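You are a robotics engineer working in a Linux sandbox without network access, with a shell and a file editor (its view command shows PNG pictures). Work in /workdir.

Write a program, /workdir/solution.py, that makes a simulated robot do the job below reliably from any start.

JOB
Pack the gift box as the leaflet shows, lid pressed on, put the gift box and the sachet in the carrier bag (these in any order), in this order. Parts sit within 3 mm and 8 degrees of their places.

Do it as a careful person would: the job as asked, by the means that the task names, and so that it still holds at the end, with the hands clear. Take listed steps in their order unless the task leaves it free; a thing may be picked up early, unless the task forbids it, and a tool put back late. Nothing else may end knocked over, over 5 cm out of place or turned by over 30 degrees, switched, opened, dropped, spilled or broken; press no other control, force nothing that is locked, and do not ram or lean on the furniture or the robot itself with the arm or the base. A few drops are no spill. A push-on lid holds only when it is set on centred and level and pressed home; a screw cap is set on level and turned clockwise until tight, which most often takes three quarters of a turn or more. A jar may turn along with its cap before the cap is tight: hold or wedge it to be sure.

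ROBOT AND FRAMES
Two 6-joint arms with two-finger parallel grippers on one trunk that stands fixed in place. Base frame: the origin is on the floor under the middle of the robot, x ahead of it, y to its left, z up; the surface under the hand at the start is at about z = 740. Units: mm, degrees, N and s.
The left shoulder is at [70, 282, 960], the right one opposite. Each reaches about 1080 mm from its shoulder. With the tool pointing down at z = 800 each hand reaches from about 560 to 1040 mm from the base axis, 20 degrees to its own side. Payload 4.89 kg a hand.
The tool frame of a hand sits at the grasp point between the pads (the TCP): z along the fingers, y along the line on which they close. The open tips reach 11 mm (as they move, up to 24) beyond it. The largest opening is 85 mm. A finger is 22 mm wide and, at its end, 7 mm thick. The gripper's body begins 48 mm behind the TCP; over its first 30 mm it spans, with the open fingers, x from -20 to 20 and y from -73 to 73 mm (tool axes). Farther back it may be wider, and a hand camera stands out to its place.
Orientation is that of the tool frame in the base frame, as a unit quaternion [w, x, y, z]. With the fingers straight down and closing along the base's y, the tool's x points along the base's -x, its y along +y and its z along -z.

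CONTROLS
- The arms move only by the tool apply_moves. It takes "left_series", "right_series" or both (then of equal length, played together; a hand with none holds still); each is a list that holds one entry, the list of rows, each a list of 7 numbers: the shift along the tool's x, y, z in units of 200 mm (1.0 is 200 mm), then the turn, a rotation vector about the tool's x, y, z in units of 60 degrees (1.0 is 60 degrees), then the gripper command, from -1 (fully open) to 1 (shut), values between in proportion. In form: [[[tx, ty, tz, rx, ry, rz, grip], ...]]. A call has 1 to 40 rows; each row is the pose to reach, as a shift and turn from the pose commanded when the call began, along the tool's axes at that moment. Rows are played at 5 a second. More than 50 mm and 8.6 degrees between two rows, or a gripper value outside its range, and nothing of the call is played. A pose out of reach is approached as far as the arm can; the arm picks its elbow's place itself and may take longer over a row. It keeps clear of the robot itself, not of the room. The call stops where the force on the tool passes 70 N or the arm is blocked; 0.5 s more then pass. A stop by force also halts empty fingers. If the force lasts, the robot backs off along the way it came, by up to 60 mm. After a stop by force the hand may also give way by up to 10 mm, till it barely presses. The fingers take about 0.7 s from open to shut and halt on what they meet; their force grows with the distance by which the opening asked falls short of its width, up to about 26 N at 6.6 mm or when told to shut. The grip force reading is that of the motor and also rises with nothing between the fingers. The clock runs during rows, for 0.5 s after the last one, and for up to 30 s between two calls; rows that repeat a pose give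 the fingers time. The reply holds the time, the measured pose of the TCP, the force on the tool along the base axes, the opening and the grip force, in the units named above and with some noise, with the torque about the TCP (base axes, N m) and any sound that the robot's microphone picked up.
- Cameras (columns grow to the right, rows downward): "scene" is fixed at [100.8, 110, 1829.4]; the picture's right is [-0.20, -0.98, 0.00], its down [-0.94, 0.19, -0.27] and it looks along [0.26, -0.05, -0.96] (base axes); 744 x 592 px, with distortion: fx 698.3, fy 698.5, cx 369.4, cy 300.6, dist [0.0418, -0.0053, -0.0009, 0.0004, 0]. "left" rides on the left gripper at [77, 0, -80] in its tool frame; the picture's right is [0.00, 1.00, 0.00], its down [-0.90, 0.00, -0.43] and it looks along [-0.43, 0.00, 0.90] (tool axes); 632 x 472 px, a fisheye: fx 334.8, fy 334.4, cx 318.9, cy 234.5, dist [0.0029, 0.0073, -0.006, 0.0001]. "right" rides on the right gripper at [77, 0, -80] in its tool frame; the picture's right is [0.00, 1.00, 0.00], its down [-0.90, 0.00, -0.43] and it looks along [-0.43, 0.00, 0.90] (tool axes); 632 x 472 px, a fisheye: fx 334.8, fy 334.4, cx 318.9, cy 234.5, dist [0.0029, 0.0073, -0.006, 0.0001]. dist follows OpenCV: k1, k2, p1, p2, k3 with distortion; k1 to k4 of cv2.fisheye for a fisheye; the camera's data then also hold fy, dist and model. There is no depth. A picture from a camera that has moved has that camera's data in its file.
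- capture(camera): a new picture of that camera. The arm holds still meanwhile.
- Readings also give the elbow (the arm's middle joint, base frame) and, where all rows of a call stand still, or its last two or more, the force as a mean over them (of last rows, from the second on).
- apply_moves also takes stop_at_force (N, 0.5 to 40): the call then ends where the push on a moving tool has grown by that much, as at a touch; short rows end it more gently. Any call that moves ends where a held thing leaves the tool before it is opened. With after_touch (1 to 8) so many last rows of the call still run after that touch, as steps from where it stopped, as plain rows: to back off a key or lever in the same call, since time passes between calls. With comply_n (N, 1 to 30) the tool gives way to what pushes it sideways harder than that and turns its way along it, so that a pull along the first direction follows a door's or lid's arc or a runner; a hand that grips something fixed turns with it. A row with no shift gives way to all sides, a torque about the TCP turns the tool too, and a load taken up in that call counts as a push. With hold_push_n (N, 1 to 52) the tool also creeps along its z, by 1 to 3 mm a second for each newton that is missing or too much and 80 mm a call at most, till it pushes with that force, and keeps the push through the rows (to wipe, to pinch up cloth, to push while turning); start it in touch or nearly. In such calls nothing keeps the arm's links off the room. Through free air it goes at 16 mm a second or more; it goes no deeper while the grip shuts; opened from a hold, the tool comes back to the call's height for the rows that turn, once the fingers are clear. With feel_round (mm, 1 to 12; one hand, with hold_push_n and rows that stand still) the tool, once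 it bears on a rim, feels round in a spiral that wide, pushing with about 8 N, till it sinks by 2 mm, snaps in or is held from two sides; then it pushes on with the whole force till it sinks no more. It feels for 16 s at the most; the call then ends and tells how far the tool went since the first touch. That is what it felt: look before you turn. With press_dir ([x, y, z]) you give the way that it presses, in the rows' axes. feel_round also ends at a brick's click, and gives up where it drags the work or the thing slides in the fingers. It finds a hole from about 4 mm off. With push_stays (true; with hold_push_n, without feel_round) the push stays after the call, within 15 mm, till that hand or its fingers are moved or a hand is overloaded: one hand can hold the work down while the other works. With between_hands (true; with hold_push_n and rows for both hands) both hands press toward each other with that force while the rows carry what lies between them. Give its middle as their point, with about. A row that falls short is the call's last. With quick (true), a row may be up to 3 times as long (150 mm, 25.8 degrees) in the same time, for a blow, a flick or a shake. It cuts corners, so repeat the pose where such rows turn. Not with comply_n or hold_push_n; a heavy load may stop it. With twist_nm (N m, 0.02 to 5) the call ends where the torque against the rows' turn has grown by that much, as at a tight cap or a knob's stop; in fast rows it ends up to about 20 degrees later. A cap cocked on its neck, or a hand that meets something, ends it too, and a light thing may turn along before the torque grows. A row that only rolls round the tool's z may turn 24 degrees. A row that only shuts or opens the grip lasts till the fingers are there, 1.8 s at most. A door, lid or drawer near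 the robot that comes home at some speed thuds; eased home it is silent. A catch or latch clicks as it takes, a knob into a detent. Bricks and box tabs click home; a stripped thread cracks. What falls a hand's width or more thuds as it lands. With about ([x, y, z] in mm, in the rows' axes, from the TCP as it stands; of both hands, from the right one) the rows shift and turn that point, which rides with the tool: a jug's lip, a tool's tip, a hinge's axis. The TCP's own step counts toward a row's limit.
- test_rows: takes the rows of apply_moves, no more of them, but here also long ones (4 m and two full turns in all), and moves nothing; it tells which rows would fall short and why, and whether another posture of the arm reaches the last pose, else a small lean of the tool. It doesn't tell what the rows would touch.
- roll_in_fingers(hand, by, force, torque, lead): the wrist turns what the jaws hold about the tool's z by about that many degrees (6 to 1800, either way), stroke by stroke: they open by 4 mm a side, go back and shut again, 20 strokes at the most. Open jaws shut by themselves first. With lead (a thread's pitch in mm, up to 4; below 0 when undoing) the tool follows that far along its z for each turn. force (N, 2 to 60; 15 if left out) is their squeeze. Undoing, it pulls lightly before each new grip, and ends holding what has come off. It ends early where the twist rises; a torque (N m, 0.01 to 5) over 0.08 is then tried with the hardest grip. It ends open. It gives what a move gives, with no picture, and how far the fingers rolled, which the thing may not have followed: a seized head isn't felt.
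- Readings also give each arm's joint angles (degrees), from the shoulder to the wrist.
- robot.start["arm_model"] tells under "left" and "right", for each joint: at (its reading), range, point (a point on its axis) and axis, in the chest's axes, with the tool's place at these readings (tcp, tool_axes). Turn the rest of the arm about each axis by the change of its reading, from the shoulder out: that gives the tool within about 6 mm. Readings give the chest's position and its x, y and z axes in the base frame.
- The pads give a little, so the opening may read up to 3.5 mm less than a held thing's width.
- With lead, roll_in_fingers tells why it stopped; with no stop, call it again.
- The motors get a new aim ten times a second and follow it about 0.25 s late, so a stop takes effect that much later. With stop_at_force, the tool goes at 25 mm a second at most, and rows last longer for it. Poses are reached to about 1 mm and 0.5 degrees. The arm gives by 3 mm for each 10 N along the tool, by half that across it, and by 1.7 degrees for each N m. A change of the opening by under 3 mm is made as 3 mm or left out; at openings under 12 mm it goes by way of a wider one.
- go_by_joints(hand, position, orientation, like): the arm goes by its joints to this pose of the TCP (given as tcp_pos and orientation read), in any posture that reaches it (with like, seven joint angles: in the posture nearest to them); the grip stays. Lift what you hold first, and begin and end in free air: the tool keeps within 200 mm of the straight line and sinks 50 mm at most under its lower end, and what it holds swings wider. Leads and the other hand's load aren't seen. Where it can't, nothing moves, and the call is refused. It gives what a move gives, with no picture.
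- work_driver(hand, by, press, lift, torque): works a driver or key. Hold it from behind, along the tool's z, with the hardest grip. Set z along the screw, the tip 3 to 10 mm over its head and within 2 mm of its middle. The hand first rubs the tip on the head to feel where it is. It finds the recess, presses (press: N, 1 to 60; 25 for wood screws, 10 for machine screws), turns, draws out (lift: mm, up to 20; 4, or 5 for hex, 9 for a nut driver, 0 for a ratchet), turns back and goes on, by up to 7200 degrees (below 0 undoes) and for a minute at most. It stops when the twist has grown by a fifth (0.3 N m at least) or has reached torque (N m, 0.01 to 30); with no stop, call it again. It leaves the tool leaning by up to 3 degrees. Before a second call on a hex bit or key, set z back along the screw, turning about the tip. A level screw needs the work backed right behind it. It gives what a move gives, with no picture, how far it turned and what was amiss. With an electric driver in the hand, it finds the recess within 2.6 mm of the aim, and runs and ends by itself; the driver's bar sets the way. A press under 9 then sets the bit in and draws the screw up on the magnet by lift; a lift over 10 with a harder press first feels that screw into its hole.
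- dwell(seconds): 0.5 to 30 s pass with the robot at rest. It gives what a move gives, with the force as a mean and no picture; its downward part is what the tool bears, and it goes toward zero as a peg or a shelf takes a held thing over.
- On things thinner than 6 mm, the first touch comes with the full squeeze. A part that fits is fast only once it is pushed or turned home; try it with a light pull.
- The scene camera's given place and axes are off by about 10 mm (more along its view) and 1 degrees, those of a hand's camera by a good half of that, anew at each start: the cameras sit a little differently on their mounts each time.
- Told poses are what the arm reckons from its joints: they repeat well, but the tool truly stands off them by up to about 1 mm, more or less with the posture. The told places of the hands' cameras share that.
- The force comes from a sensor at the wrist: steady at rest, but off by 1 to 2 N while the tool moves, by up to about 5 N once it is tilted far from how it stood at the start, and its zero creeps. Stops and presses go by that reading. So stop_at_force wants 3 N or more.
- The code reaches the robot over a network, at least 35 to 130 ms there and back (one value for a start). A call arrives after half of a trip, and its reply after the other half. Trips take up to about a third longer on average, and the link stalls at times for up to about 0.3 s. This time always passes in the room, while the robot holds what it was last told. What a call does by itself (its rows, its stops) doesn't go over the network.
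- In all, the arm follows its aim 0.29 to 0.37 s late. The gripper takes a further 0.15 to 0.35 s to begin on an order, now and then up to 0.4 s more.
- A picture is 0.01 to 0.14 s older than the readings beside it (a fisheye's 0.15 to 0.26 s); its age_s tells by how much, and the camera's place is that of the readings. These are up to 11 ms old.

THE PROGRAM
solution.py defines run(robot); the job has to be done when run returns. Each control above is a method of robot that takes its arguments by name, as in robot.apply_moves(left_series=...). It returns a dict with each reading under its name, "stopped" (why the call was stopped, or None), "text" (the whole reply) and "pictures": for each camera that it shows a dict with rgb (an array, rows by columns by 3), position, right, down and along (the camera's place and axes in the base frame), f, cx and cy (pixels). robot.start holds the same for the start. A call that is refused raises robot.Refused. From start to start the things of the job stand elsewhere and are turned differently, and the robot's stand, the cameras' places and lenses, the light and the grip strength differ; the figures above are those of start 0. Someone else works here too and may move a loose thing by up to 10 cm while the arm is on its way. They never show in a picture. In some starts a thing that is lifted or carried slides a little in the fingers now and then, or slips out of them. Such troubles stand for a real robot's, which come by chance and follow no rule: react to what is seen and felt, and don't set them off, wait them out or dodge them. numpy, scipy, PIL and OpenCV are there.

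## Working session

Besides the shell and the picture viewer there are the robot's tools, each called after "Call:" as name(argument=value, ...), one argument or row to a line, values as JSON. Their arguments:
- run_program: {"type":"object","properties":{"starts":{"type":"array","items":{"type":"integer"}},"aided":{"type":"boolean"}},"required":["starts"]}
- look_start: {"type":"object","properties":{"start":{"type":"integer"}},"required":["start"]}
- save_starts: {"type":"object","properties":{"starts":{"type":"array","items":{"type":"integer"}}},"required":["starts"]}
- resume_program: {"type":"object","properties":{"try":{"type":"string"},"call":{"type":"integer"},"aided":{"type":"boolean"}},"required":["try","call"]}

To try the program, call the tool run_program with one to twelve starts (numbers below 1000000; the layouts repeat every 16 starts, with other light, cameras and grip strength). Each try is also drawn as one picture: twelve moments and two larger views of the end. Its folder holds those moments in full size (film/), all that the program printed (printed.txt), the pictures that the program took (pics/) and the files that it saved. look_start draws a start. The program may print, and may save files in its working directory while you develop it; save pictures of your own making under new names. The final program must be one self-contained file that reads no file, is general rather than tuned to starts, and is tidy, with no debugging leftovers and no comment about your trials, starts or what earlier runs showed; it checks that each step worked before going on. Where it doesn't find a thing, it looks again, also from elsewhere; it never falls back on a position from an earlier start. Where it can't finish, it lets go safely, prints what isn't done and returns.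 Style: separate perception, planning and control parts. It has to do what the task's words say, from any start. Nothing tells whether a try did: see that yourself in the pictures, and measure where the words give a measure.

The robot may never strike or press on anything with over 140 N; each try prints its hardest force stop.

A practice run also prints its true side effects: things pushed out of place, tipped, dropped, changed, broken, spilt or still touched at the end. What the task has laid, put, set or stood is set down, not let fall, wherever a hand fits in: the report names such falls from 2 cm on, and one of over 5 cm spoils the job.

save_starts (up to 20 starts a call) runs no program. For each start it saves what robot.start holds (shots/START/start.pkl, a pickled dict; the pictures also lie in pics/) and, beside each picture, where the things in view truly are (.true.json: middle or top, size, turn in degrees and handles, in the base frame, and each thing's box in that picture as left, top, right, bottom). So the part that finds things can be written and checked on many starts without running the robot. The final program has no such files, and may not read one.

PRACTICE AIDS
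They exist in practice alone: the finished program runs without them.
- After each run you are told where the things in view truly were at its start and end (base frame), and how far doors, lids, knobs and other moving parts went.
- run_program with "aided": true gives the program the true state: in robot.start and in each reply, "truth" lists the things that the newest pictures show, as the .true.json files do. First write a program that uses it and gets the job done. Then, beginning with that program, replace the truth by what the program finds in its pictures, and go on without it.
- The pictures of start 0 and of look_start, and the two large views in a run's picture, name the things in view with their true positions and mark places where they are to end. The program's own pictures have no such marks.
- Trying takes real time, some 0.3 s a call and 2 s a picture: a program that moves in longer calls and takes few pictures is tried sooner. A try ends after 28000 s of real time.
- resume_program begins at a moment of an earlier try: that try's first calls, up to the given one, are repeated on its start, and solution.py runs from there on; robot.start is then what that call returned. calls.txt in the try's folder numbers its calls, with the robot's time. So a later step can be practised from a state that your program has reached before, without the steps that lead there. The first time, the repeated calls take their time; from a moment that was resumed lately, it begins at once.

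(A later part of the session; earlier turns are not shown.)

View /tmp/a.png

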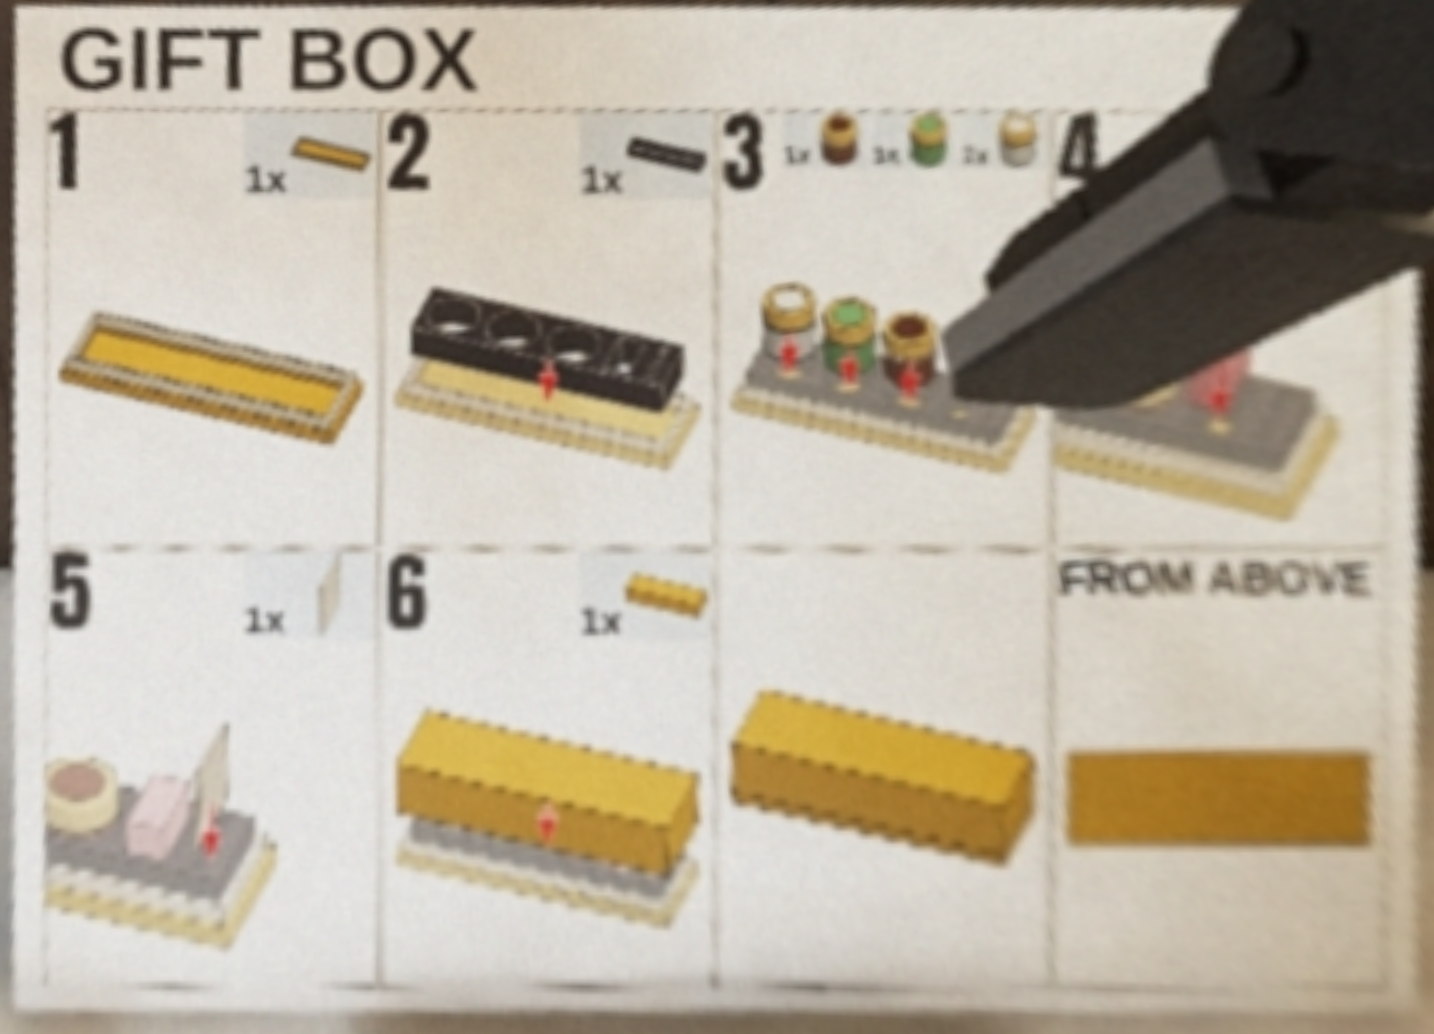

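Call:
run_program(
  starts=[347,348,349,350,351,352,353,354,355,356,357,358],
  aided=true,
)

```text
start 347: the program ran to its end; ended at 920 s after 493 calls; force stops 0; side effects: none; picture: runs/044_start347/film.png
truly, at the start (base frame, mm): gift box middle [454.0, -8.0, 755.0], turned -83.0 degrees; black box insert middle [361.0, -32.0, 758.0], turned -90.0 degrees; mini face cream pot middle [345.0, 283.0, 766.0], turned 138.0 degrees; mini clay mask pot middle [235.0, 330.0, 763.0], turned 0.0 degrees; mini night cream pot middle [533.0, 301.0, 757.0], turned -99.0 degrees; pink guest soap middle [218.0, 114.0, 760.0], turned -71.0 degrees; small thank-you tag middle [356.0, 113.0, 766.0], turned -90.0 degrees; gold box lid middle [231.0, -47.0, 766.0], turned 77.0 degrees; carrier bag middle [381.0, -372.0, 802.0]; sachet middle [460.0, 203.0, 794.0], turned 83.0 degrees; lip balm leaflet middle [589.0, 25.0, 1480.0], turned -90.0 degrees; gift box leaflet middle [619.0, -104.0, 873.0], turned -90.0 degrees
truly, at the end (base frame, mm): gift box middle [383.0, -391.0, 749.0], turned -90.0 degrees; black box insert middle [383.0, -390.0, 756.0], turned -90.0 degrees; mini face cream pot middle [383.0, -324.0, 764.0], turned 150.0 degrees; mini clay mask pot middle [383.0, -367.0, 764.0], turned -5.0 degrees; mini night cream pot middle [383.0, -409.0, 764.0], turned -86.0 degrees; gold box lid middle [383.0, -391.0, 770.0], turned 90.0 degrees; carrier bag middle [382.0, -372.0, 802.0]; sachet middle [383.0, -278.0, 788.0], turned 0.0 degrees; red tape gun middle [390.0, 677.0, 769.0], turned 10.0 degrees
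truly, parts that move: white carton right bottom flap turns from 90 (shut) to 0 (open) degrees: -0 at the start, -0 to -0 on the way, -0 at the end; white carton right wall turns from 90 (shut) to 0 (open) degrees: 2 at the start, 2 to 2 on the way, 2 at the end; white carton back bottom flap turns from 90 (shut) to 0 (open) degrees: 0 at the start, 0 to 0 on the way, 0 at the end; white carton back wall turns from 90 (shut) to 0 (open) degrees: 178 at the start, 178 to 178 on the way, 178 at the end; white carton right top flap turns from 90 (shut) to 0 (open) degrees: -0 at the start, -0 to -0 on the way, -0 at the end
Trying to put the sachet into the bag: what the hand held has slipped out.
The job is done.

start 348: the program ran to its end; ended at 766 s after 433 calls; force stops 0; side effects: none; picture: runs/044_start348/film.png
truly, at the start (base frame, mm): gift box middle [527.0, -85.0, 755.0], turned -92.0 degrees; black box insert middle [447.0, -82.0, 758.0], turned -92.0 degrees; mini face cream pot middle [319.0, 153.0, 763.0], turned 125.0 degrees; mini clay mask pot middle [514.0, 90.0, 766.0], turned 118.0 degrees; mini night cream pot middle [316.0, 93.0, 763.0], turned 169.0 degrees; pink guest soap middle [472.0, 288.0, 760.0], turned 137.0 degrees; small thank-you tag middle [448.0, 63.0, 766.0], turned -92.0 degrees; gold box lid middle [344.0, -75.0, 767.0], turned -92.0 degrees; carrier bag middle [481.0, -422.0, 802.0]; sachet middle [373.0, 262.0, 794.0], turned 98.0 degrees
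truly, at the end (base frame, mm): gift box middle [483.0, -441.0, 749.0], turned -89.0 degrees; black box insert middle [482.0, -441.0, 756.0], turned -89.0 degrees; mini face cream pot middle [481.0, -375.0, 764.0], turned 176.0 degrees; mini clay mask pot middle [481.0, -416.0, 764.0], turned 119.0 degrees; mini night cream pot middle [482.0, -459.0, 764.0], turned -168.0 degrees; gold box lid middle [483.0, -441.0, 770.0], turned -90.0 degrees; carrier bag middle [485.0, -422.0, 802.0]; sachet middle [485.0, -326.0, 788.0], turned 0.0 degrees; red tape gun middle [490.0, 627.0, 769.0], turned 10.0 degrees
truly, parts that move: white carton right bottom flap turns from 90 (shut) to 0 (open) degrees: -0 at the start, -0 to -0 on the way, -0 at the end; white carton back bottom flap turns from 90 (shut) to 0 (open) degrees: 0 at the start, 0 to 0 on the way, 0 at the end; white carton right wall turns from 90 (shut) to 0 (open) degrees: 2 at the start, 2 to 2 on the way, 2 at the end; white carton back wall turns from 90 (shut) to 0 (open) degrees: 178 at the start, 178 to 178 on the way, 178 at the end
Trying to put the box into the bag: what the hand held has slipped out.
The job is done.

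start 349: the program ran to its end; ended at 1970 s after 758 calls; force stops 0; side effects: none; picture: runs/044_start349/film.png
truly, at the start (base frame, mm): gift box middle [491.0, -32.0, 755.0], turned -90.0 degrees; black box insert middle [411.0, -32.0, 758.0], turned -90.0 degrees; mini face cream pot middle [270.0, 132.0, 763.0], turned -169.0 degrees; mini clay mask pot middle [417.0, 225.0, 766.0], turned 1.0 degrees; mini night cream pot middle [298.0, 308.0, 766.0], turned -118.0 degrees; pink guest soap middle [458.0, 337.0, 760.0], turned 57.0 degrees; small thank-you tag middle [406.0, 113.0, 766.0], turned -90.0 degrees; gold box lid middle [309.0, -85.0, 767.0], turned -85.0 degrees; carrier bag middle [431.0, -372.0, 802.0]; sachet middle [545.0, 255.0, 794.0], turned -88.0 degrees; lip balm leaflet middle [639.0, 25.0, 1480.0], turned -90.0 degrees
truly, at the end (base frame, mm): gift box middle [491.0, -32.0, 755.0], turned -90.0 degrees; black box insert middle [491.0, -32.0, 762.0], turned -90.0 degrees; mini face cream pot middle [124.0, 136.0, 66.0], turned -35.0 degrees; mini clay mask pot middle [417.0, 225.0, 766.0], turned 1.0 degrees; mini night cream pot middle [298.0, 308.0, 766.0], turned -118.0 degrees; pink guest soap middle [458.0, 337.0, 760.0], turned 57.0 degrees; small thank-you tag middle [406.0, 113.0, 766.0], turned -90.0 degrees; gold box lid middle [309.0, -85.0, 767.0], turned -85.0 degrees; carrier bag middle [431.0, -372.0, 802.0]; sachet middle [545.0, 255.0, 794.0], turned -88.0 degrees; red tape gun middle [440.0, 677.0, 769.0], turned 10.0 degrees; white carton right bottom flap middle [339.0, 908.0, 744.0], turned to -0.0 degrees (shut 90.0, open 0.0); white carton right wall middle [421.0, 908.0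, 744.0], turned to 2.0 degrees (shut 90.0, open 0.0); white carton back wall middle [421.0, 944.0, 751.0], turned to 178.0 degrees (shut 90.0, open 0.0)
truly, parts that move: white carton right bottom flap turns from 90 (shut) to 0 (open) degrees: -0 at the start, -0 to -0 on the way, -0 at the end; white carton back bottom flap turns from 90 (shut) to 0 (open) degrees: 0 at the start, 0 to 0 on the way, 0 at the end; white carton right wall turns from 90 (shut) to 0 (open) degrees: 2 at the start, 2 to 2 on the way, 2 at the end; white carton back wall turns from 90 (shut) to 0 (open) degrees: 178 at the start, 178 to 178 on the way, 178 at the end
Trying to pack the face cream: what the hand held has slipped out.
Trying to pack the face cream: the face cream is not to be seen.
Trying to pack the face cream: the face cream is not to be seen.
Trying to pack the face cream: the face cream is not to be seen.
Trying to pack the face cream: the face cream is not to be seen.
Trying to pack the face cream: the face cream is not to be seen.
Trying to pack the face cream: the face cream is not to be seen.
Trying to pack the face cream: the face cream is not to be seen.
Trying to pack the face cream: the face cream is not to be seen.
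Trying to pack the face cream: the face cream is not to be seen.
Trying to pack the face cream: the face cream is not to be seen.
Trying to pack the face cream: the face cream is not to be seen.
Not done: pack the face cream, pack the clay mask, pack the night cream, pack the soap, pack the tag, pack the lid, press the lid on, put the box into the bag, put the sachet into the bag

start 350: the program ran to its end; ended at 812 s after 444 calls; force stops 0; side effects: none; picture: runs/044_start350/film.png
truly, at the start (base frame, mm): gift box middle [591.0, -43.0, 755.0], turned -88.0 degrees; black box insert middle [511.0, -45.0, 758.0], turned -88.0 degrees; mini face cream pot middle [477.0, 194.0, 766.0], turned -74.0 degrees; mini clay mask pot middle [439.0, 72.0, 766.0], turned -83.0 degrees; mini night cream pot middle [619.0, 118.0, 766.0], turned -6.0 degrees; pink guest soap middle [357.0, 112.0, 748.0], turned 125.0 degrees; small thank-you tag middle [502.0, 100.0, 766.0], turned -88.0 degrees; gold box lid middle [402.0, -93.0, 767.0], turned -76.0 degrees; carrier bag middle [531.0, -372.0, 802.0]; sachet middle [559.0, 289.0, 794.0], turned 156.0 degrees; lip balm leaflet middle [739.0, 25.0, 1480.0], turned -90.0 degrees
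truly, at the end (base frame, mm): gift box middle [532.0, -391.0, 749.0], turned -90.0 degrees; black box insert middle [532.0, -390.0, 756.0], turned -90.0 degrees; mini face cream pot middle [532.0, -324.0, 764.0], turned -30.0 degrees; mini clay mask pot middle [532.0, -367.0, 764.0], turned -76.0 degrees; mini night cream pot middle [532.0, -409.0, 764.0], turned -5.0 degrees; pink guest soap middle [532.0, -444.0, 764.0], turned 90.0 degrees; gold box lid middle [532.0, -391.0, 770.0], turned -90.0 degrees; carrier bag middle [533.0, -372.0, 802.0]; sachet middle [533.0, -277.0, 788.0], turned 180.0 degrees; red tape gun middle [540.0, 677.0, 769.0], turned 10.0 degrees
truly, parts that move: white carton right bottom flap turns from 90 (shut) to 0 (open) degrees: -0 at the start, -0 to -0 on the way, -0 at the end; white carton back bottom flap turns from 90 (shut) to 0 (open) degrees: 0 at the start, 0 to 0 on the way, 0 at the end
Trying to pack the face cream: the face cream is not where it was.
The job is done.

start 351: the program ran to its end; ended at 742 s after 402 calls; force stops 0; side effects: none; picture: runs/044_start351/film.png
truly, at the start (base frame, mm): gift box middle [541.0, 68.0, 755.0], turned -90.0 degrees; black box insert middle [461.0, 68.0, 758.0], turned -90.0 degrees; mini face cream pot middle [526.0, 220.0, 766.0], turned 112.0 degrees; mini clay mask pot middle [554.0, 428.0, 764.0], turned 28.0 degrees; mini night cream pot middle [325.0, 304.0, 764.0], turned 101.0 degrees; pink guest soap middle [473.0, 373.0, 766.0], turned -167.0 degrees; small thank-you tag middle [456.0, 213.0, 766.0], turned -90.0 degrees; gold box lid middle [378.0, 68.0, 767.0], turned -90.0 degrees; carrier bag middle [481.0, -272.0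, 802.0]; sachet middle [564.0, 298.0, 794.0], turned -100.0 degrees; lip balm leaflet middle [689.0, 125.0, 1480.0], turned -90.0 degrees
truly, at the end (base frame, mm): gold box lid middle [482.0, -291.0, 770.0], turned -90.0 degrees; carrier bag middle [484.0, -272.0, 802.0]; sachet middle [485.0, -178.0, 788.0], turned 179.0 degrees; red tape gun middle [490.0, 777.0, 769.0], turned 10.0 degrees
The job is done.

start 352: the program ran to its end; ended at 893 s after 471 calls; force stops 0; side effects: none; picture: runs/044_start352/film.png
truly, at the start (base frame, mm): gift box middle [488.0, 34.0, 755.0], turned -88.0 degrees; black box insert middle [408.0, 32.0, 758.0], turned -88.0 degrees; mini face cream pot middle [375.0, 288.0, 766.0], turned 140.0 degrees; mini clay mask pot middle [403.0, 352.0, 766.0], turned -93.0 degrees; mini night cream pot middle [313.0, 206.0, 766.0], turned 148.0 degrees; pink guest soap middle [529.0, 174.0, 766.0], turned -165.0 degrees; small thank-you tag middle [398.0, 176.0, 766.0], turned -88.0 degrees; gold box lid middle [297.0, -2.0, 767.0], turned -78.0 degrees; carrier bag middle [431.0, -322.0, 802.0]; sachet middle [616.0, 324.0, 752.0], turned -113.0 degrees; lip balm leaflet middle [639.0, 75.0, 1480.0], turned -90.0 degrees
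truly, at the end (base frame, mm): gold box lid middle [430.0, -339.0, 770.0], turned -90.0 degrees; carrier bag middle [435.0, -322.0, 802.0]; sachet middle [434.0, -223.0, 788.0], turned -180.0 degrees; red tape gun middle [440.0, 727.0, 769.0], turned 10.0 degrees
truly, parts that move: white carton right bottom flap turns from 90 (shut) to 0 (open) degrees: -0 at the start, -0 to -0 on the way, -0 at the end
Trying to pack the face cream: the face cream is not where it was.
The job is done.

start 353: the program ran to its end; ended at 769 s after 425 calls; force stops 0; side effects: none; picture: runs/044_start353/film.png
truly, at the start (base frame, mm): gift box middle [532.0, 3.0, 755.0], turned -89.0 degrees; black box insert middle [461.0, -62.0, 758.0], turned 90.0 degrees; mini face cream pot middle [367.0, 268.0, 766.0], turned 140.0 degrees; mini clay mask pot middle [325.0, 169.0, 766.0], turned 8.0 degrees; mini night cream pot middle [554.0, 165.0, 766.0], turned 36.0 degrees; pink guest soap middle [391.0, 84.0, 766.0], turned -153.0 degrees; small thank-you tag middle [445.0, 146.0, 766.0], turned -89.0 degrees; gold box lid middle [349.0, -65.0, 767.0], turned 82.0 degrees; carrier bag middle [481.0, -372.0, 802.0]; sachet middle [657.0, 295.0, 752.0], turned -105.0 degrees; lip balm leaflet middle [689.0, 25.0, 1480.0], turned -90.0 degrees
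truly, at the end (base frame, mm): gold box lid middle [482.0, -391.0, 771.0], turned 91.0 degrees; carrier bag middle [483.0, -373.0, 802.0]; sachet middle [483.0, -277.0, 788.0], turned -179.0 degrees; red tape gun middle [490.0, 677.0, 769.0], turned 10.0 degrees
truly, parts that move: white carton right bottom flap turns from 90 (shut) to 0 (open) degrees: -0 at the start, -0 to -0 on the way, -0 at the end; white carton back bottom flap turns from 90 (shut) to 0 (open) degrees: 0 at the start, 0 to 0 on the way, 0 at the end; white carton right wall turns from 90 (shut) to 0 (open) degrees: 2 at the start, 2 to 2 on the way, 2 at the end
The job is done.

start 354: the program ran to its end; ended at 693 s after 401 calls; force stops 0; side effects: none; picture: runs/044_start354/film.png
truly, at the start (base frame, mm): gift box middle [613.0, -43.0, 755.0], turned -96.0 degrees; black box insert middle [511.0, 18.0, 758.0], turned -90.0 degrees; mini face cream pot middle [588.0, 379.0, 764.0], turned -148.0 degrees; mini clay mask pot middle [368.0, 152.0, 763.0], turned 99.0 degrees; mini night cream pot middle [438.0, 256.0, 766.0], turned 146.0 degrees; pink guest soap middle [387.0, 279.0, 766.0], turned -155.0 degrees; small thank-you tag middle [506.0, 163.0, 766.0], turned -90.0 degrees; gold box lid middle [428.0, 18.0, 767.0], turned -90.0 degrees; carrier bag middle [531.0, -322.0, 802.0]; sachet middle [620.0, 245.0, 794.0], turned 61.0 degrees; lip balm leaflet middle [739.0, 75.0, 1480.0], turned -90.0 degrees
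truly, at the end (base frame, mm): gift box middle [532.0, -341.0, 749.0], turned -90.0 degrees; black box insert middle [533.0, -341.0, 756.0], turned -90.0 degrees; mini face cream pot middle [532.0, -275.0, 764.0], turned -128.0 degrees; mini clay mask pot middle [533.0, -316.0, 764.0], turned 110.0 degrees; gold box lid middle [532.0, -341.0, 770.0], turned -90.0 degrees; carrier bag middle [533.0, -322.0, 802.0]; sachet middle [535.0, -228.0, 788.0], turned 0.0 degrees; red tape gun middle [540.0, 727.0, 769.0], turned 10.0 degrees
Trying to pack the tag: what the hand held has slipped out.
The job is done.

start 355: the program ran to its end; ended at 658 s after 368 calls; force stops 0; side effects: none; picture: runs/044_start355/film.png
truly, at the start (base frame, mm): gift box middle [601.0, -104.0, 755.0], turned 83.0 degrees; black box insert middle [504.0, -123.0, 758.0], turned -92.0 degrees; mini face cream pot middle [388.0, 38.0, 766.0], turned 48.0 degrees; mini clay mask pot middle [530.0, 159.0, 766.0], turned 30.0 degrees; mini night cream pot middle [443.0, 99.0, 766.0], turned -102.0 degrees; pink guest soap middle [599.0, 65.0, 766.0], turned 64.0 degrees; small thank-you tag middle [503.0, 22.0, 766.0], turned -92.0 degrees; gold box lid middle [382.0, -151.0, 767.0], turned -102.0 degrees; carrier bag middle [531.0, -472.0, 802.0]; sachet middle [614.0, 175.0, 794.0], turned -86.0 degrees
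truly, at the end (base frame, mm): gift box middle [532.0, -491.0, 749.0], turned 90.0 degrees; black box insert middle [532.0, -491.0, 756.0], turned -90.0 degrees; mini face cream pot middle [533.0, -425.0, 764.0], turned 65.0 degrees; mini clay mask pot middle [532.0, -467.0, 764.0], turned 59.0 degrees; mini night cream pot middle [532.0, -509.0, 764.0], turned -99.0 degrees; pink guest soap middle [532.0, -545.0, 764.0], turned 90.0 degrees; small thank-you tag middle [531.0, -568.0, 764.0], turned 180.0 degrees; gold box lid middle [532.0, -491.0, 771.0], turned -90.0 degrees; carrier bag middle [533.0, -472.0, 802.0]; sachet middle [536.0, -376.0, 788.0], turned 180.0 degrees; white carton back bottom flap middle [435.0, 844.0, 751.0], turned to 0.0 degrees (shut 90.0, open 0.0); red tape gun middle [540.0, 577.0, 769.0], turned 10.0 degrees
truly, parts that move: white carton right bottom flap turns from 90 (shut) to 0 (open) degrees: -0 at the start, -0 to -0 on the way, -0 at the end; white carton back bottom flap turns from 90 (shut) to 0 (open) degrees: 0 at the start, 0 to 0 on the way, 0 at the end; white carton right wall turns from 90 (shut) to 0 (open) degrees: 2 at the start, 2 to 2 on the way, 2 at the end; white carton back wall turns from 90 (shut) to 0 (open) degrees: 178 at the start, 178 to 178 on the way, 178 at the end
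The job is done.

start 356: the program ran to its end; ended at 748 s after 399 calls; force stops 0; side effects: none; picture: runs/044_start356/film.png
truly, at the start (base frame, mm): gift box middle [542.0, -48.0, 755.0], turned -90.0 degrees; black box insert middle [457.0, -72.0, 758.0], turned 82.0 degrees; mini face cream pot middle [323.0, 246.0, 763.0], turned 156.0 degrees; mini clay mask pot middle [554.0, 89.0, 766.0], turned 160.0 degrees; mini night cream pot middle [484.0, 159.0, 766.0], turned -98.0 degrees; pink guest soap middle [475.0, 44.0, 766.0], turned 117.0 degrees; small thank-you tag middle [457.0, 97.0, 766.0], turned -90.0 degrees; gold box lid middle [336.0, -126.0, 766.0], turned 82.0 degrees; carrier bag middle [481.0, -372.0, 802.0]; sachet middle [512.0, 254.0, 794.0], turned 148.0 degrees; lip balm leaflet middle [689.0, 25.0, 1480.0], turned -90.0 degrees
truly, at the end (base frame, mm): gift box middle [482.0, -390.0, 749.0], turned -90.0 degrees; gold box lid middle [482.0, -391.0, 771.0], turned 90.0 degrees; carrier bag middle [482.0, -370.0, 802.0]; sachet middle [481.0, -275.0, 788.0], turned -180.0 degrees; red tape gun middle [490.0, 677.0, 769.0], turned 10.0 degrees
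truly, parts that move: white carton right bottom flap turns from 90 (shut) to 0 (open) degrees: -0 at the start, -0 to -0 on the way, -0 at the end; white carton back bottom flap turns from 90 (shut) to 0 (open) degrees: 0 at the start, 0 to 0 on the way, 0 at the end; white carton right wall turns from 90 (shut) to 0 (open) degrees: 2 at the start, 2 to 2 on the way, 2 at the end
The job is done.

start 357: the program ran to its end; ended at 793 s after 420 calls; force stops 0; side effects: none; picture: runs/044_start357/film.png
truly, at the start (base frame, mm): gift box middle [497.0, 5.0, 755.0], turned 81.0 degrees; black box insert middle [388.0, -39.0, 758.0], turned -93.0 degrees; mini face cream pot middle [334.0, 337.0, 760.0], turned -135.0 degrees; mini clay mask pot middle [518.0, 175.0, 766.0], turned 166.0 degrees; mini night cream pot middle [284.0, 253.0, 766.0], turned -40.0 degrees; pink guest soap middle [536.0, 300.0, 766.0], turned -108.0 degrees; small thank-you tag middle [390.0, 106.0, 766.0], turned -93.0 degrees; gold box lid middle [286.0, -127.0, 767.0], turned -95.0 degrees; carrier bag middle [431.0, -372.0, 802.0]; sachet middle [424.0, 297.0, 794.0], turned 152.0 degrees; lip balm leaflet middle [639.0, 25.0, 1480.0], turned -90.0 degrees; gift box leaflet middle [675.0, -148.0, 873.0], turned -90.0 degrees
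truly, at the end (base frame, mm): gift box middle [432.0, -391.0, 749.0], turned 90.0 degrees; black box insert middle [432.0, -390.0, 756.0], turned -90.0 degrees; mini clay mask pot middle [432.0, -366.0, 764.0], turned -176.0 degrees; mini night cream pot middle [431.0, -408.0, 764.0], turned -64.0 degrees; pink guest soap middle [432.0, -444.0, 764.0], turned -90.0 degrees; small thank-you tag middle [431.0, -467.0, 764.0], turned 180.0 degrees; gold box lid middle [432.0, -391.0, 770.0], turned -90.0 degrees; carrier bag middle [433.0, -372.0, 802.0]; sachet middle [434.0, -275.0, 788.0], turned 180.0 degrees; red tape gun middle [440.0, 677.0, 769.0], turned 10.0 degrees
truly, parts that move: white carton right bottom flap turns from 90 (shut) to 0 (open) degrees: -0 at the start, -0 to -0 on the way, -0 at the end; white carton back bottom flap turns from 90 (shut) to 0 (open) degrees: 0 at the start, 0 to 0 on the way, 0 at the end; white carton right wall turns from 90 (shut) to 0 (open) degrees: 2 at the start, 2 to 2 on the way, 2 at the end; white carton back wall turns from 90 (shut) to 0 (open) degrees: 178 at the start, 178 to 178 on the way, 178 at the end
The job is done.

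start 358: the program ran to its end; ended at 834 s after 459 calls; force stops 0; side effects: none; picture: runs/044_start358/film.png
truly, at the start (base frame, mm): gift box middle [535.0, 2.0, 755.0], turned -92.0 degrees; black box insert middle [455.0, 5.0, 758.0], turned -92.0 degrees; mini face cream pot middle [325.0, 274.0, 763.0], turned 98.0 degrees; mini clay mask pot middle [340.0, 153.0, 766.0], turned -61.0 degrees; mini night cream pot middle [520.0, 154.0, 766.0], turned -68.0 degrees; pink guest soap middle [397.0, 135.0, 766.0], turned 41.0 degrees; small thank-you tag middle [455.0, 150.0, 766.0], turned -92.0 degrees; gold box lid middle [372.0, 8.0, 767.0], turned -92.0 degrees; carrier bag middle [481.0, -322.0, 802.0]; sachet middle [518.0, 340.0, 794.0], turned -119.0 degrees; lip balm leaflet middle [689.0, 75.0, 1480.0], turned -90.0 degrees; gift box leaflet middle [724.0, -36.0, 873.0], turned -90.0 degrees
truly, at the end (base frame, mm): gold box lid middle [482.0, -341.0, 770.0], turned -90.0 degrees; carrier bag middle [482.0, -322.0, 802.0]; sachet middle [482.0, -227.0, 788.0], turned 0.0 degrees; red tape gun middle [490.0, 727.0, 769.0], turned 10.0 degrees
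truly, parts that move: white carton right bottom flap turns from 90 (shut) to 0 (open) degrees: -0 at the start, -0 to -0 on the way, -0 at the end
Trying to put the sachet into the bag: what the hand held has slipped out.
The job is done.
```

```bash
cd /workdir; grep -B14 -m1 TROUBLE runs/044_start349/log.txt | cut -c1-220; echo ....; grep TROUBLE runs/044_start349/log.txt | cut -c1-200; wc -l dev/p*.py
```

```text
#120 capture left
face cream refit 3 [np.float64(0.75), np.float64(0.39)] 419 col 0.97 moved [-0.11  0.35  0.05] err [-0.   0.4  1.3] tilt 13.7
face cream newest 0.75 140
#121 t225.5 left {'stop_at_force': 6} [263.1, 132.1, 793.4] F [0.2, 0.4, 1.0] M [-0.09, 0.07, -0.03] w 52.5 0.0  
#122 t227.0 left  [263.1, 132.1, 793.5] F [-0.1, 0.5, 1.0] w 33.6 17.8  
TRUTH face cream [270.0, 132.0, 763.0] -> [270.0, 132.0, 788.0] 13
#123 t228.7 left  [263.8, 132.3, 818.6] F [0.7, 1.1, 0.0] w 33.6 17.9  
face cream lifted, error [ 0.14  0.    0.16 -0.   -0.01 -0.  ]
TRUTH face cream [270.0, 132.0, 788.0] -> [182.0, 137.0, 608.0] 141
#125 t230.3 left  [286.1, 122.3, 841.6] F [-0.7, 1.0, 0.2] w 28.7 0.0 stopped in row 5 (left hand): the held thing left the tool; the commanded pose is now the measured one ['stopped in row 5 (left hand): the held thing 
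TRUTH face cream [182.0, 137.0, 608.0] -> [128.0, 134.0, 68.0] 11
#126 t232.0 left  [286.2, 122.2, 841.8] F [-0.7, 1.3, 0.6] w 26.1 0.0  ['heard: thud']
TRUTH face cream [128.0, 134.0, 68.0] -> [122.0, 138.0, 66.0] 7
#127 t233.8 left  [286.2, 122.2, 841.8] F [-0.5, 1.1, 0.3] w 22.9 0.0  
TROUBLE what the hand held has slipped out w127.pkl 
....
TROUBLE what the hand held has slipped out w127.pkl 
TROUBLE the face cream is not to be seen w186.pkl 
TROUBLE the face cream is not to be seen w241.pkl 
TROUBLE the face cream is not to be seen w299.pkl 
TROUBLE the face cream is not to be seen w357.pkl 
TROUBLE the face cream is not to be seen w414.pkl 
TROUBLE the face cream is not to be seen w469.pkl 
TROUBLE the face cream is not to be seen w528.pkl 
TROUBLE the face cream is not to be seen w583.pkl 
TROUBLE the face cream is not to be seen w641.pkl 
TROUBLE the face cream is not to be seen w699.pkl 
TROUBLE the face cream is not to be seen w756.pkl 
   170 dev/p0_head.py
   316 dev/p1_models.py
   273 dev/p2_view.py
   228 dev/p3_search.py
   217 dev/p4_world.py
   446 dev/p5_plan.py
   390 dev/p6_control.py
   430 dev/p7_job.py
  2470 total
```

```bash
cd /workdir; cat dev/p7_job.py
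```

```text
# ======================================================================================
# The job
# ======================================================================================

LOOSE_THINGS = ["box", "insert", "lid", "sachet", "clay mask", "night cream", "soap", "face cream", "tag"]
# How far a part sinks from the first rim that it could meet, and how far short of its place it may be felt to stop.
SINKING = collections.defaultdict(lambda: (24.0, 8.0), insert=(14.0, 2.5), lid=(34.0, 4.5))
# Where a part is aimed at, try after try, along and across the box.
AIMS = collections.defaultdict(
    lambda: [(0, 0), (0, 0), (-1.1, 0), (1.1, 0)],
    tag=[(0, 0), (-1.1, 0), (1.1, 0), (0, 0), (0, 1.6), (0, -1.6), (0, 3.2), (0, -3.2), (2.4, 0), (-2.4, 0),
         (0, 4.8), (0, -4.8)])
BAG_FLOOR, BAG_END, ABOVE_BAG = -62.0, 116.5, 190.0
IN_BAG = {"box": shift(-19, 0, BAG_FLOOR + 25.5), "sachet": shift(96, 0, BAG_FLOOR + 47.5) @ turn(Z, 90)}
# The first sweep over the table, try after try: the hand's height, its yaw, and how far it leans to look ahead.
SWEEPS = [(1000, -90, 0), (1000, -90, 20), (1025, -78, 10), (1050, -115, 20), (1025, -102, 0), (1050, -65, 15)]
# Views of the whole table: the spot looked at, from the mat's middle, and the hand's yaw and pitch.
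TABLE_SIGHTS = [(0, -130, -90, 15), (0, 40, -90, 10), (20, 230, -90, 10), (40, 220, 0, -5), (0, -60, 0, 0),
                (40, 150, 80, 5)]
# Views of the bag: how far to its left the hand looks, its yaw and pitch, and the distance. The last one looks into it.
BAG_SIGHTS = [(0, 90, 25, 330), (60, 90, 30, 300), (40, -90, -5, 330)]
# Each new look for something comes from another side, by so many degrees.
SWINGS = (0, 25, -50, 0, -25, 50)
# A fit or a plan that has nothing to go on ends in one of the latter three.
SETBACKS = (Trouble, ValueError, LookupError, cv2.error)
MOST_TROUBLES = 12


class Job:
    """The steps of the job in their order; each is checked, and tried again after trouble."""

    def __init__(self, robot):
        self.world = World()
        self.skills = Skills(robot, self.world)
        self.planner = self.skills.planner
        self.calibrated, self.doubted, self.bagged = set(), set(), {}
        self.surveyed = self.pressed = False
        self.bag_inside = None
        self.failures = collections.Counter()
        self.sweeps = itertools.cycle(SWEEPS)

    def steps_left(self):
        steps = {} if self.surveyed else {"find the things": self.survey}
        steps |= {f"pack the {name}": functools.partial(self.pack, name)
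                  for name in PLACES if name not in self.world.packed}
        steps |= {} if self.pressed else {"press the lid on": self.press_lid}
        return steps | {f"put the {name} into the bag": functools.partial(self.bag, name)
                        for name in IN_BAG if name not in self.bagged}

    def run(self):
        troubles, unsure = collections.Counter(), False
        while self.steps_left():
            title, step = next(iter(self.steps_left().items()))
            if troubles[title] >= MOST_TROUBLES:
                break
            try:
                LOG("=====", title, troubles[title], "recover" * unsure)
                if unsure:
                    self.recover(troubles[title])
                else:
                    step()
                unsure = False
            except SETBACKS as trouble:
                print(f"Trying to {title}: {trouble}.")
                LOG("TROUBLE", trouble, DUMP(self), "" if isinstance(trouble, Trouble) else "CRASH " + __import__("traceback").format_exc())
                troubles[title] += 1
                unsure = True
        self.withdraw()
        print("Not done: " + ", ".join(self.steps_left()) if self.steps_left() else "The job is done.")

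    def withdraw(self):
        """Puts down what is still held and takes the hands clear."""
        skills = self.skills
        with contextlib.suppress(*SETBACKS):
            skills.back_off()
            if skills.load:
                self.put_aside()
        with contextlib.suppress(*SETBACKS):
            if skills.load:
                skills.hand.feel(at_height(skills.hand.T, TABLE_TOP), 3.5, 5)
                skills.let_go()
        with contextlib.suppress(*SETBACKS):
            skills.park()

    # ---- Finding the things

    def survey(self):
        world, skills = self.world, self.skills
        if "left" not in self.calibrated:
            skills.leave_start()
            views, (height, yaw, lean) = [], next(self.sweeps)
            for y in (330, 190, 50, -90):
                skills.travel(shift(360, y, height) @ turn(Y, -lean) @ tool_down((0, 0, 0), yaw, 15))
                views.append(skills.look())
            balance_colours(skills.hand.camera, views, [(250, 600), (-100, 350)])
            world.find_mat(views)
            views += skills.look_from([(world.beside_mat(30, -110, MAT_TOP), yaw, 15, 330)])
            for name in ("box", "insert"):
                if not world.find(name, views, world.areas()):
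                    raise Trouble(f"the {name} is not in view")
            self.calibrate("left", views)
            world.refit_mat(views)
            self.find_leaflet()
            self.look_over_table(0)
        self.calibrate("right")
        self.find_bag()
        self.surveyed = True
        if self.missing():
            self.look_over_table(25)

    def calibrate(self, side, views=()):
        """Learns where a hand's camera truly sits, from five sides of the box and the insert."""
        world, skills, sign = self.world, self.skills, SIDES[side]
        if side in self.calibrated:
            return
        skills.use(side)
        names = ["insert", "box"]
        middle = np.mean([world.where(name)[:3, 3] for name in names], axis=0)
        sights = [(-50, 0, 80, 10, 240), (0, 60, 0, 15, 210), (0, -60, 0, -20, 260), (30, 0, -85, -10, 190),
                  (-70, 0, -85, 15, 290)]
        around = skills.look_from([(middle + (x, y, 0), yaw * sign, pitch, far) for x, y, yaw, pitch, far in sights])
        camera = skills.hand.camera
        if len(around) < 4:
            raise Trouble("there is no room to look at the box from all sides")
        balance_colours(camera, around, [(c - 150, c + 150) for c in world.beside_mat(0, 0)[:2]])
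        level = [SHAPES[name].resting(Z, heading(world.poses[name][:3, 0]), (*world.poses[name][:2, 3], MAT_TOP))
                 for name in names]
        poses = calibrate(camera, around, [(SHAPES[name], T) for name, T in zip(names, level)], views)
        LOG("calibrated", side, pose_error(camera.correction, np.eye(4)), np.zeros(1), camera.gain, poses and [ERR(n, T) for n, T in zip(names, poses)])
        if not poses:
            raise Trouble("the pictures of the box and the insert do not agree")
        world.poses.update(zip(names, poses))
        camera.margin = 2.0
        self.calibrated.add(side)

    def find_leaflet(self):
        """The leaflet is in the hands' way and tells where the wall is; unseen, it is taken to be near."""
        world, skills = self.world, self.skills
        views = []
        for y in (-100, 60):
            with contextlib.suppress(NoWay):
                skills.travel(pose(world.beside_mat(30, y, 1000)) @ turn(Y, -35) @ tool_down((0, 0, 0), -90, 10))
                views.append(skills.look())
        if views:
            starts = [world.leaflet_at(x, y) for x in range(190, 320, 40) for y in range(-320, 90, 40)]
            world.fit_fixture("leaflet", views, starts)

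    def find_bag(self):
        """Measures the bag; returns how it looks inside."""
        world, skills = self.world, self.skills
        skills.use("right")
        guess = world.poses.get("bag", world.last_seen.get("bag", pose(world.beside_mat(15, -430))))
        target = np.array([*guess[:2, 3], TABLE_TOP + 80])
        views = skills.look_from([(target + (0, aside, 0), *sight) for aside, *sight in BAG_SIGHTS])
        if not views:
            raise Trouble("there is no room to look at the bag")
        stayed = "bag" in world.poses and world.refit("bag", views)
        if not (stayed or world.find("bag", views, world.areas(target)[1:2])):
            self.seek_bag(views)
        if world.poses["bag"][1, 0] < 0:
            world.poses["bag"] = world.poses["bag"] @ turn(Z, 180)
        if world.side_wall is None:
            world.side_wall = world.poses["bag"][1, 3] - 262
        return inside_of_bag(views[-1], world.poses["bag"])

    def seek_bag(self, views):
        """Looks along all of the table for the bag."""
        world = self.world
        sights = [(world.beside_mat(0, y, TABLE_TOP + 80), yaw, 15, 380) for y in (-520, -340, -100) for yaw in (45, 0)]
        if not world.find("bag", views + self.skills.look_from(sights), world.areas()[-1:]):
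            raise Trouble("the bag is not in view")

    def missing(self):
        held = [self.skills.load.name] if self.skills.load else []
        known = (*self.world.poses, *self.world.packed, *self.bagged, *held)
        return [name for name in LOOSE_THINGS if name not in known]

    def look_close(self, swing):
        """Views from three sides of the places where missing things were last."""
        places = [self.world.likely_place(name) for name in self.missing()]
        sights = [(np.array([*place[:2], MAT_TOP]), yaw + swing, pitch, 230) for place in places if place is not None
                  for yaw, pitch in ((-80, 10), (0, -10), (80, 10))]
        return self.skills.look_from(sights[:6])

    def look_over_table(self, swing):
        """Checks each thing's place and searches for those that are gone, with both hands if need be."""
        world, skills = self.world, self.skills
        sights = [(world.beside_mat(x, y, MAT_TOP), yaw + swing, pitch, 310) for x, y, yaw, pitch in TABLE_SIGHTS]
        views = []
        for side in sorted(self.calibrated, key=lambda side: side != skills.hand.side):
            skills.use(side)
            views += skills.look_from(sights)
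            if self.surveyed:
                views += self.look_close(swing)
            self.review(views)
            if not self.missing():
                break

    def review(self, views):
        """Brings what is known into line with new views."""
        world = self.world
        part = next((name for name in PLACES if name not in world.packed), None)
        if part in self.missing() and "box" in world.poses and world.seated(part, views):
            return
        for name in LOOSE_THINGS:
            if name in world.poses and world.in_view(name, views) and not world.refit(name, views):
                world.forget(name)
            world.tell_way_up(name, views)
        for name in self.missing():
            world.find(name, views, world.areas(world.likely_place(name)))
        for name in self.missing():
            world.find_again(name, views)

    def recover(self, count):
        """After trouble: frees the hand and finds out anew where things are."""
        world, skills = self.world, self.skills
        skills.back_off()
        swing = SWINGS[(count - 1) % len(SWINGS)]
        if skills.load and self.missing():
            views = self.look_close(swing)
            if all([world.find(name, views, world.areas(world.likely_place(name))[:2]) for name in self.missing()]):
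                return
        if skills.load:
            self.put_aside()
        if self.pressed:
            self.look_into_bag()
        if "left" in self.calibrated and self.steps_left():
            self.look_over_table(swing)

    # ---- Carrying

    def held(self):
        skills = self.skills
        return {(skills.hand.side, skills.load.grasp): Hold(skills.hand.T @ skills.load.T, 0.0)}

    def bring(self, name, goal):
        """Takes a thing and, if need be, sets it down on the way; returns the carry that ends at the goal."""
        world, skills = self.world, self.skills
        for _ in range(6):
            ends = goal()
            start = self.held() if skills.load else self.planner.resting_holds(name, world.where(name), toward=ends)
            transfer = self.choose(name, start, ends)
            if not transfer:
                self.make_room(name, goal)
                continue
            self.take(name, transfer)
            if transfer.final:
                return transfer
            skills.set_down(transfer.end)
        raise Trouble(f"there is no way to bring the {name} to its place")

    def take(self, name, transfer):
        if not self.skills.load:
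            self.failures[name, transfer.side, transfer.grasp] += 1
            self.skills.pick(name, transfer)
            self.failures[name, transfer.side, transfer.grasp] -= 1

    def choose(self, name, start, goal):
        """The best first carry from some holds to others, straight there if it can be."""
        return (self.in_reach(name, links(start, goal, final=True))
                or self.in_reach(name, self.planner.relays(name, start, goal)))

    def in_reach(self, name, transfers):
        """The best of some carries that the robot itself finds in reach, or None."""
        skills = self.skills

        def dislike(transfer):
            return (transfer.cost + 0.3 * (transfer.side != skills.hand.side)
                    + 1.2 * self.failures[name, transfer.side, transfer.grasp])

        LOG(name, "transfers", len(transfers), [(t.side, round(float(t.cost), 1), t.final) for t in sorted(transfers, key=dislike)[:4]])
        for transfer in sorted(transfers, key=dislike)[:40]:
            for hold in transfer.holds[bool(skills.load):]:
                if not any(hold.out_of_reach for hold in transfer.holds):
                    skills.use(transfer.side)
                    hold.out_of_reach = not skills.reaches(hold.T @ transfer.grasp.T)
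            if not any(hold.out_of_reach for hold in transfer.holds):
                return transfer
        return None

    def make_room(self, name, goal):
        """Moves what crowds the named thing most, or the box, to a free place; failing that, uses rougher means."""
        world, planner, skills = self.world, self.planner, self.skills
        if skills.load:
            return self.put_aside()
        perched = world.shapes[name].lowest(world.poses[name]) > MAT_TOP + 15
        stuck = perched or not planner.resting_holds(name, world.poses[name])
        rough = stuck and name in (*POTS, "soap") and self.in_reach(name, planner.rough_transfers(name))
        clearings = {} if rough or perched else planner.clearings(name, goal)
        for other in sorted(clearings, key=lambda other: cheapest(clearings[other])):
            transfer = self.in_reach(other, clearings[other])
            if transfer:
                self.take(other, transfer)
                return skills.set_down(transfer.end)
        if rough:
            self.take(name, rough)
            skills.set_down(rough.end)
            world.forget(name)
        elif stuck or name in PLACES:
            skills.drag(name if stuck else "box")
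        raise Trouble(f"there was no room to take the {name}")

    def put_aside(self):
        name, start = self.skills.load.name, self.held()
        stages = self.planner.stages(name, start)
        transfer = self.in_reach(name, [transfer for stage in stages for transfer in links(start, stage)])
        if not transfer:
            raise Trouble(f"there is no free place for the {name}")
        self.skills.set_down(transfer.end)

    # ---- Packing

    def pack(self, name):
        world, skills = self.world, self.skills
        transfer = self.bring(name, lambda: self.planner.seat_holds(name))
        skills.readings["snapped"] = False
        self.lower_into_box(name, inverse(world.poses["box"]) @ transfer.end)
        skills.let_go(30 if name == "lid" else 55)
        skills.hand.fingers(70)
        if not world.seated(name, [skills.look()], felt=True):
            raise Trouble(f"the {name} is not seen in its place")

    def lower_into_box(self, name, place):
        """Aims the load by sight and lowers it by feel; where it meets a rim, feels for the way in."""
        world, skills, hand = self.world, self.skills, self.skills.hand
        sinking, tolerance = SINKING[name]

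        def aim(x, y, z):
            return world.poses["box"] @ shift(x, y, z) @ place @ inverse(skills.load.T)

        def off_place():
            return (hand.T @ skills.load.T - world.poses["box"] @ place)[:3, 3]

        toward_robot = -np.sign(world.poses["box"][0, 1])
        looks = [(75 * toward_robot, 36), (40 * toward_robot, 14)] if name == "lid" else [(0, 55), (0, 6)]
        for x, y in AIMS[name]:
            views = []
            for aside, above in [] if name == "tag" and (x or y) else looks:
                (hand.glide if views else skills.travel)(aim(0, aside, sinking + above))
                views.append(skills.look())
                if not (skills.measure_load(views[-1]) or skills.load.grasp.blind or name in self.doubted):
                    self.doubted.add(name)
                    raise Trouble(f"the {name} is not made out in the hand")
                skills.measure("box", views)
            for _ in range(2):
                hand.glide(aim(x, y, sinking + (8 if name == "lid" else 3)), 15)
            hand.feel(aim(x, y, -4), 4.5)
            LOG(name, "PECK", x, y, "short %.1f" % off_place()[2])
            if off_place()[2] > tolerance and name != "tag":
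                hand.feel_round()
                LOG(name, "PECK felt round", off_place())
            skills.check_load()
            if off_place()[2] < tolerance or skills.readings["snapped"]:
                world.poses["box"] = shift(*off_place()[:2] * (name != "tag")) @ world.poses["box"]
                return
            hand.glide(shift(z=sinking + 6 - off_place()[2]) @ hand.T, 10)
        raise Trouble(f"the {name} does not go into its place")

    def press_lid(self):
        world, skills = self.world, self.skills
        box = world.where("box")
        if apart(skills.hand.T, box)[0] > 150:
            skills.use("left" if box[1, 3] > 0 else "right")
            skills.measure("box", skills.look_from([(box[:3, 3], yaw, 10, 220) for yaw in (-60, 30)]) + [skills.look()])
        height = skills.press_down(carry(world.poses["box"], 25.5 * Z), (8, 12, 17, 23))
        LOG("snapped", skills.readings["snapped"], "height %.1f" % height)
        if height > 3 or not skills.readings["snapped"] and height > 1:
            world.unpack_lid(height)
            raise Trouble("the lid does not go home")
        self.pressed = True

    # ---- Bagging

    def bag(self, name):
        world, skills = self.world, self.skills
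        if not skills.load:
            self.bag_inside = self.find_bag()
        transfer = self.bring(name, lambda: self.planner.bag_holds(name, IN_BAG[name], ABOVE_BAG))
        self.lower_into_bag(name, inverse(world.poses["bag"]) @ transfer.end)
        skills.let_go(32)
        skills.leave_bag()
        self.look_into_bag()
        if name not in self.bagged:
            raise Trouble(f"the {name} is not seen in the bag")

    def look_into_bag(self):
        """A thing that left the hand over the bag is in it if the bag now looks different inside."""
        world = self.world
        for name in self.missing():
            if name in world.last_seen and world.over_bag(world.last_seen[name][:3, 3]):
                place = inverse(world.poses["bag"]) @ world.last_seen[name]
                if differs(self.find_bag(), self.bag_inside):
                    self.bagged[name] = place

    def lower_into_bag(self, name, place):
        """Checks that the bag is still there and lowers the load by feel; the sachet goes where the box leaves room.

        The soft rim would fold in unfelt, so the load enters far from the bag's end and nears it only inside.
        """
        world, skills, hand = self.world, self.skills, self.skills.hand

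        def aim(x, z):
            return shift(z=z) @ world.poses["bag"] @ shift(x - place[0, 3]) @ place @ inverse(skills.load.T)

        lookouts = [shift(-90, 240 - 20 * k) @ aim(0, 110 + 30 * k) for k in range(5)] + [shift(-110) @ aim(0, 265)]
        skills.travel_to_any(lookouts, 12)
        view = skills.look()
        skills.measure_load(view)
        if world.gone("bag", view):
            skills.lose("bag")
        entry, inside, spots = 0.0, SLIDE + 5, [(place[0, 3], SLIDE)]
        if name == "sachet":
            box, box_height = float(np.clip(self.bagged["box"][0, 3], -21, 21)), SHAPES["shut box"].size[2]
            gap = float(np.clip((box - np.copysign(95 + BAG_END, box)) / 2, -97, 97))
            entry, inside, spots = 0.8 * gap, inside + box_height, [(gap, SLIDE + 8), (0.8 * gap, SLIDE + box_height)]
        skills.travel(aim(entry, ABOVE_BAG))
        for x, tolerance in spots:
            short = hand.feel(aim(x, -6), 3.5, 4, via=[aim(entry, inside), aim(x, inside)]) - 6
            LOG(name, "BAG short %.1f" % short)
            skills.check_load()
            if short < tolerance:
                return
            hand.glide(at_height(hand.T, aim(x, ABOVE_BAG)[2, 3]), 10)
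        raise Trouble(f"the {name} met something on its way into the bag")


def run(robot):
    Job(robot).run()
```

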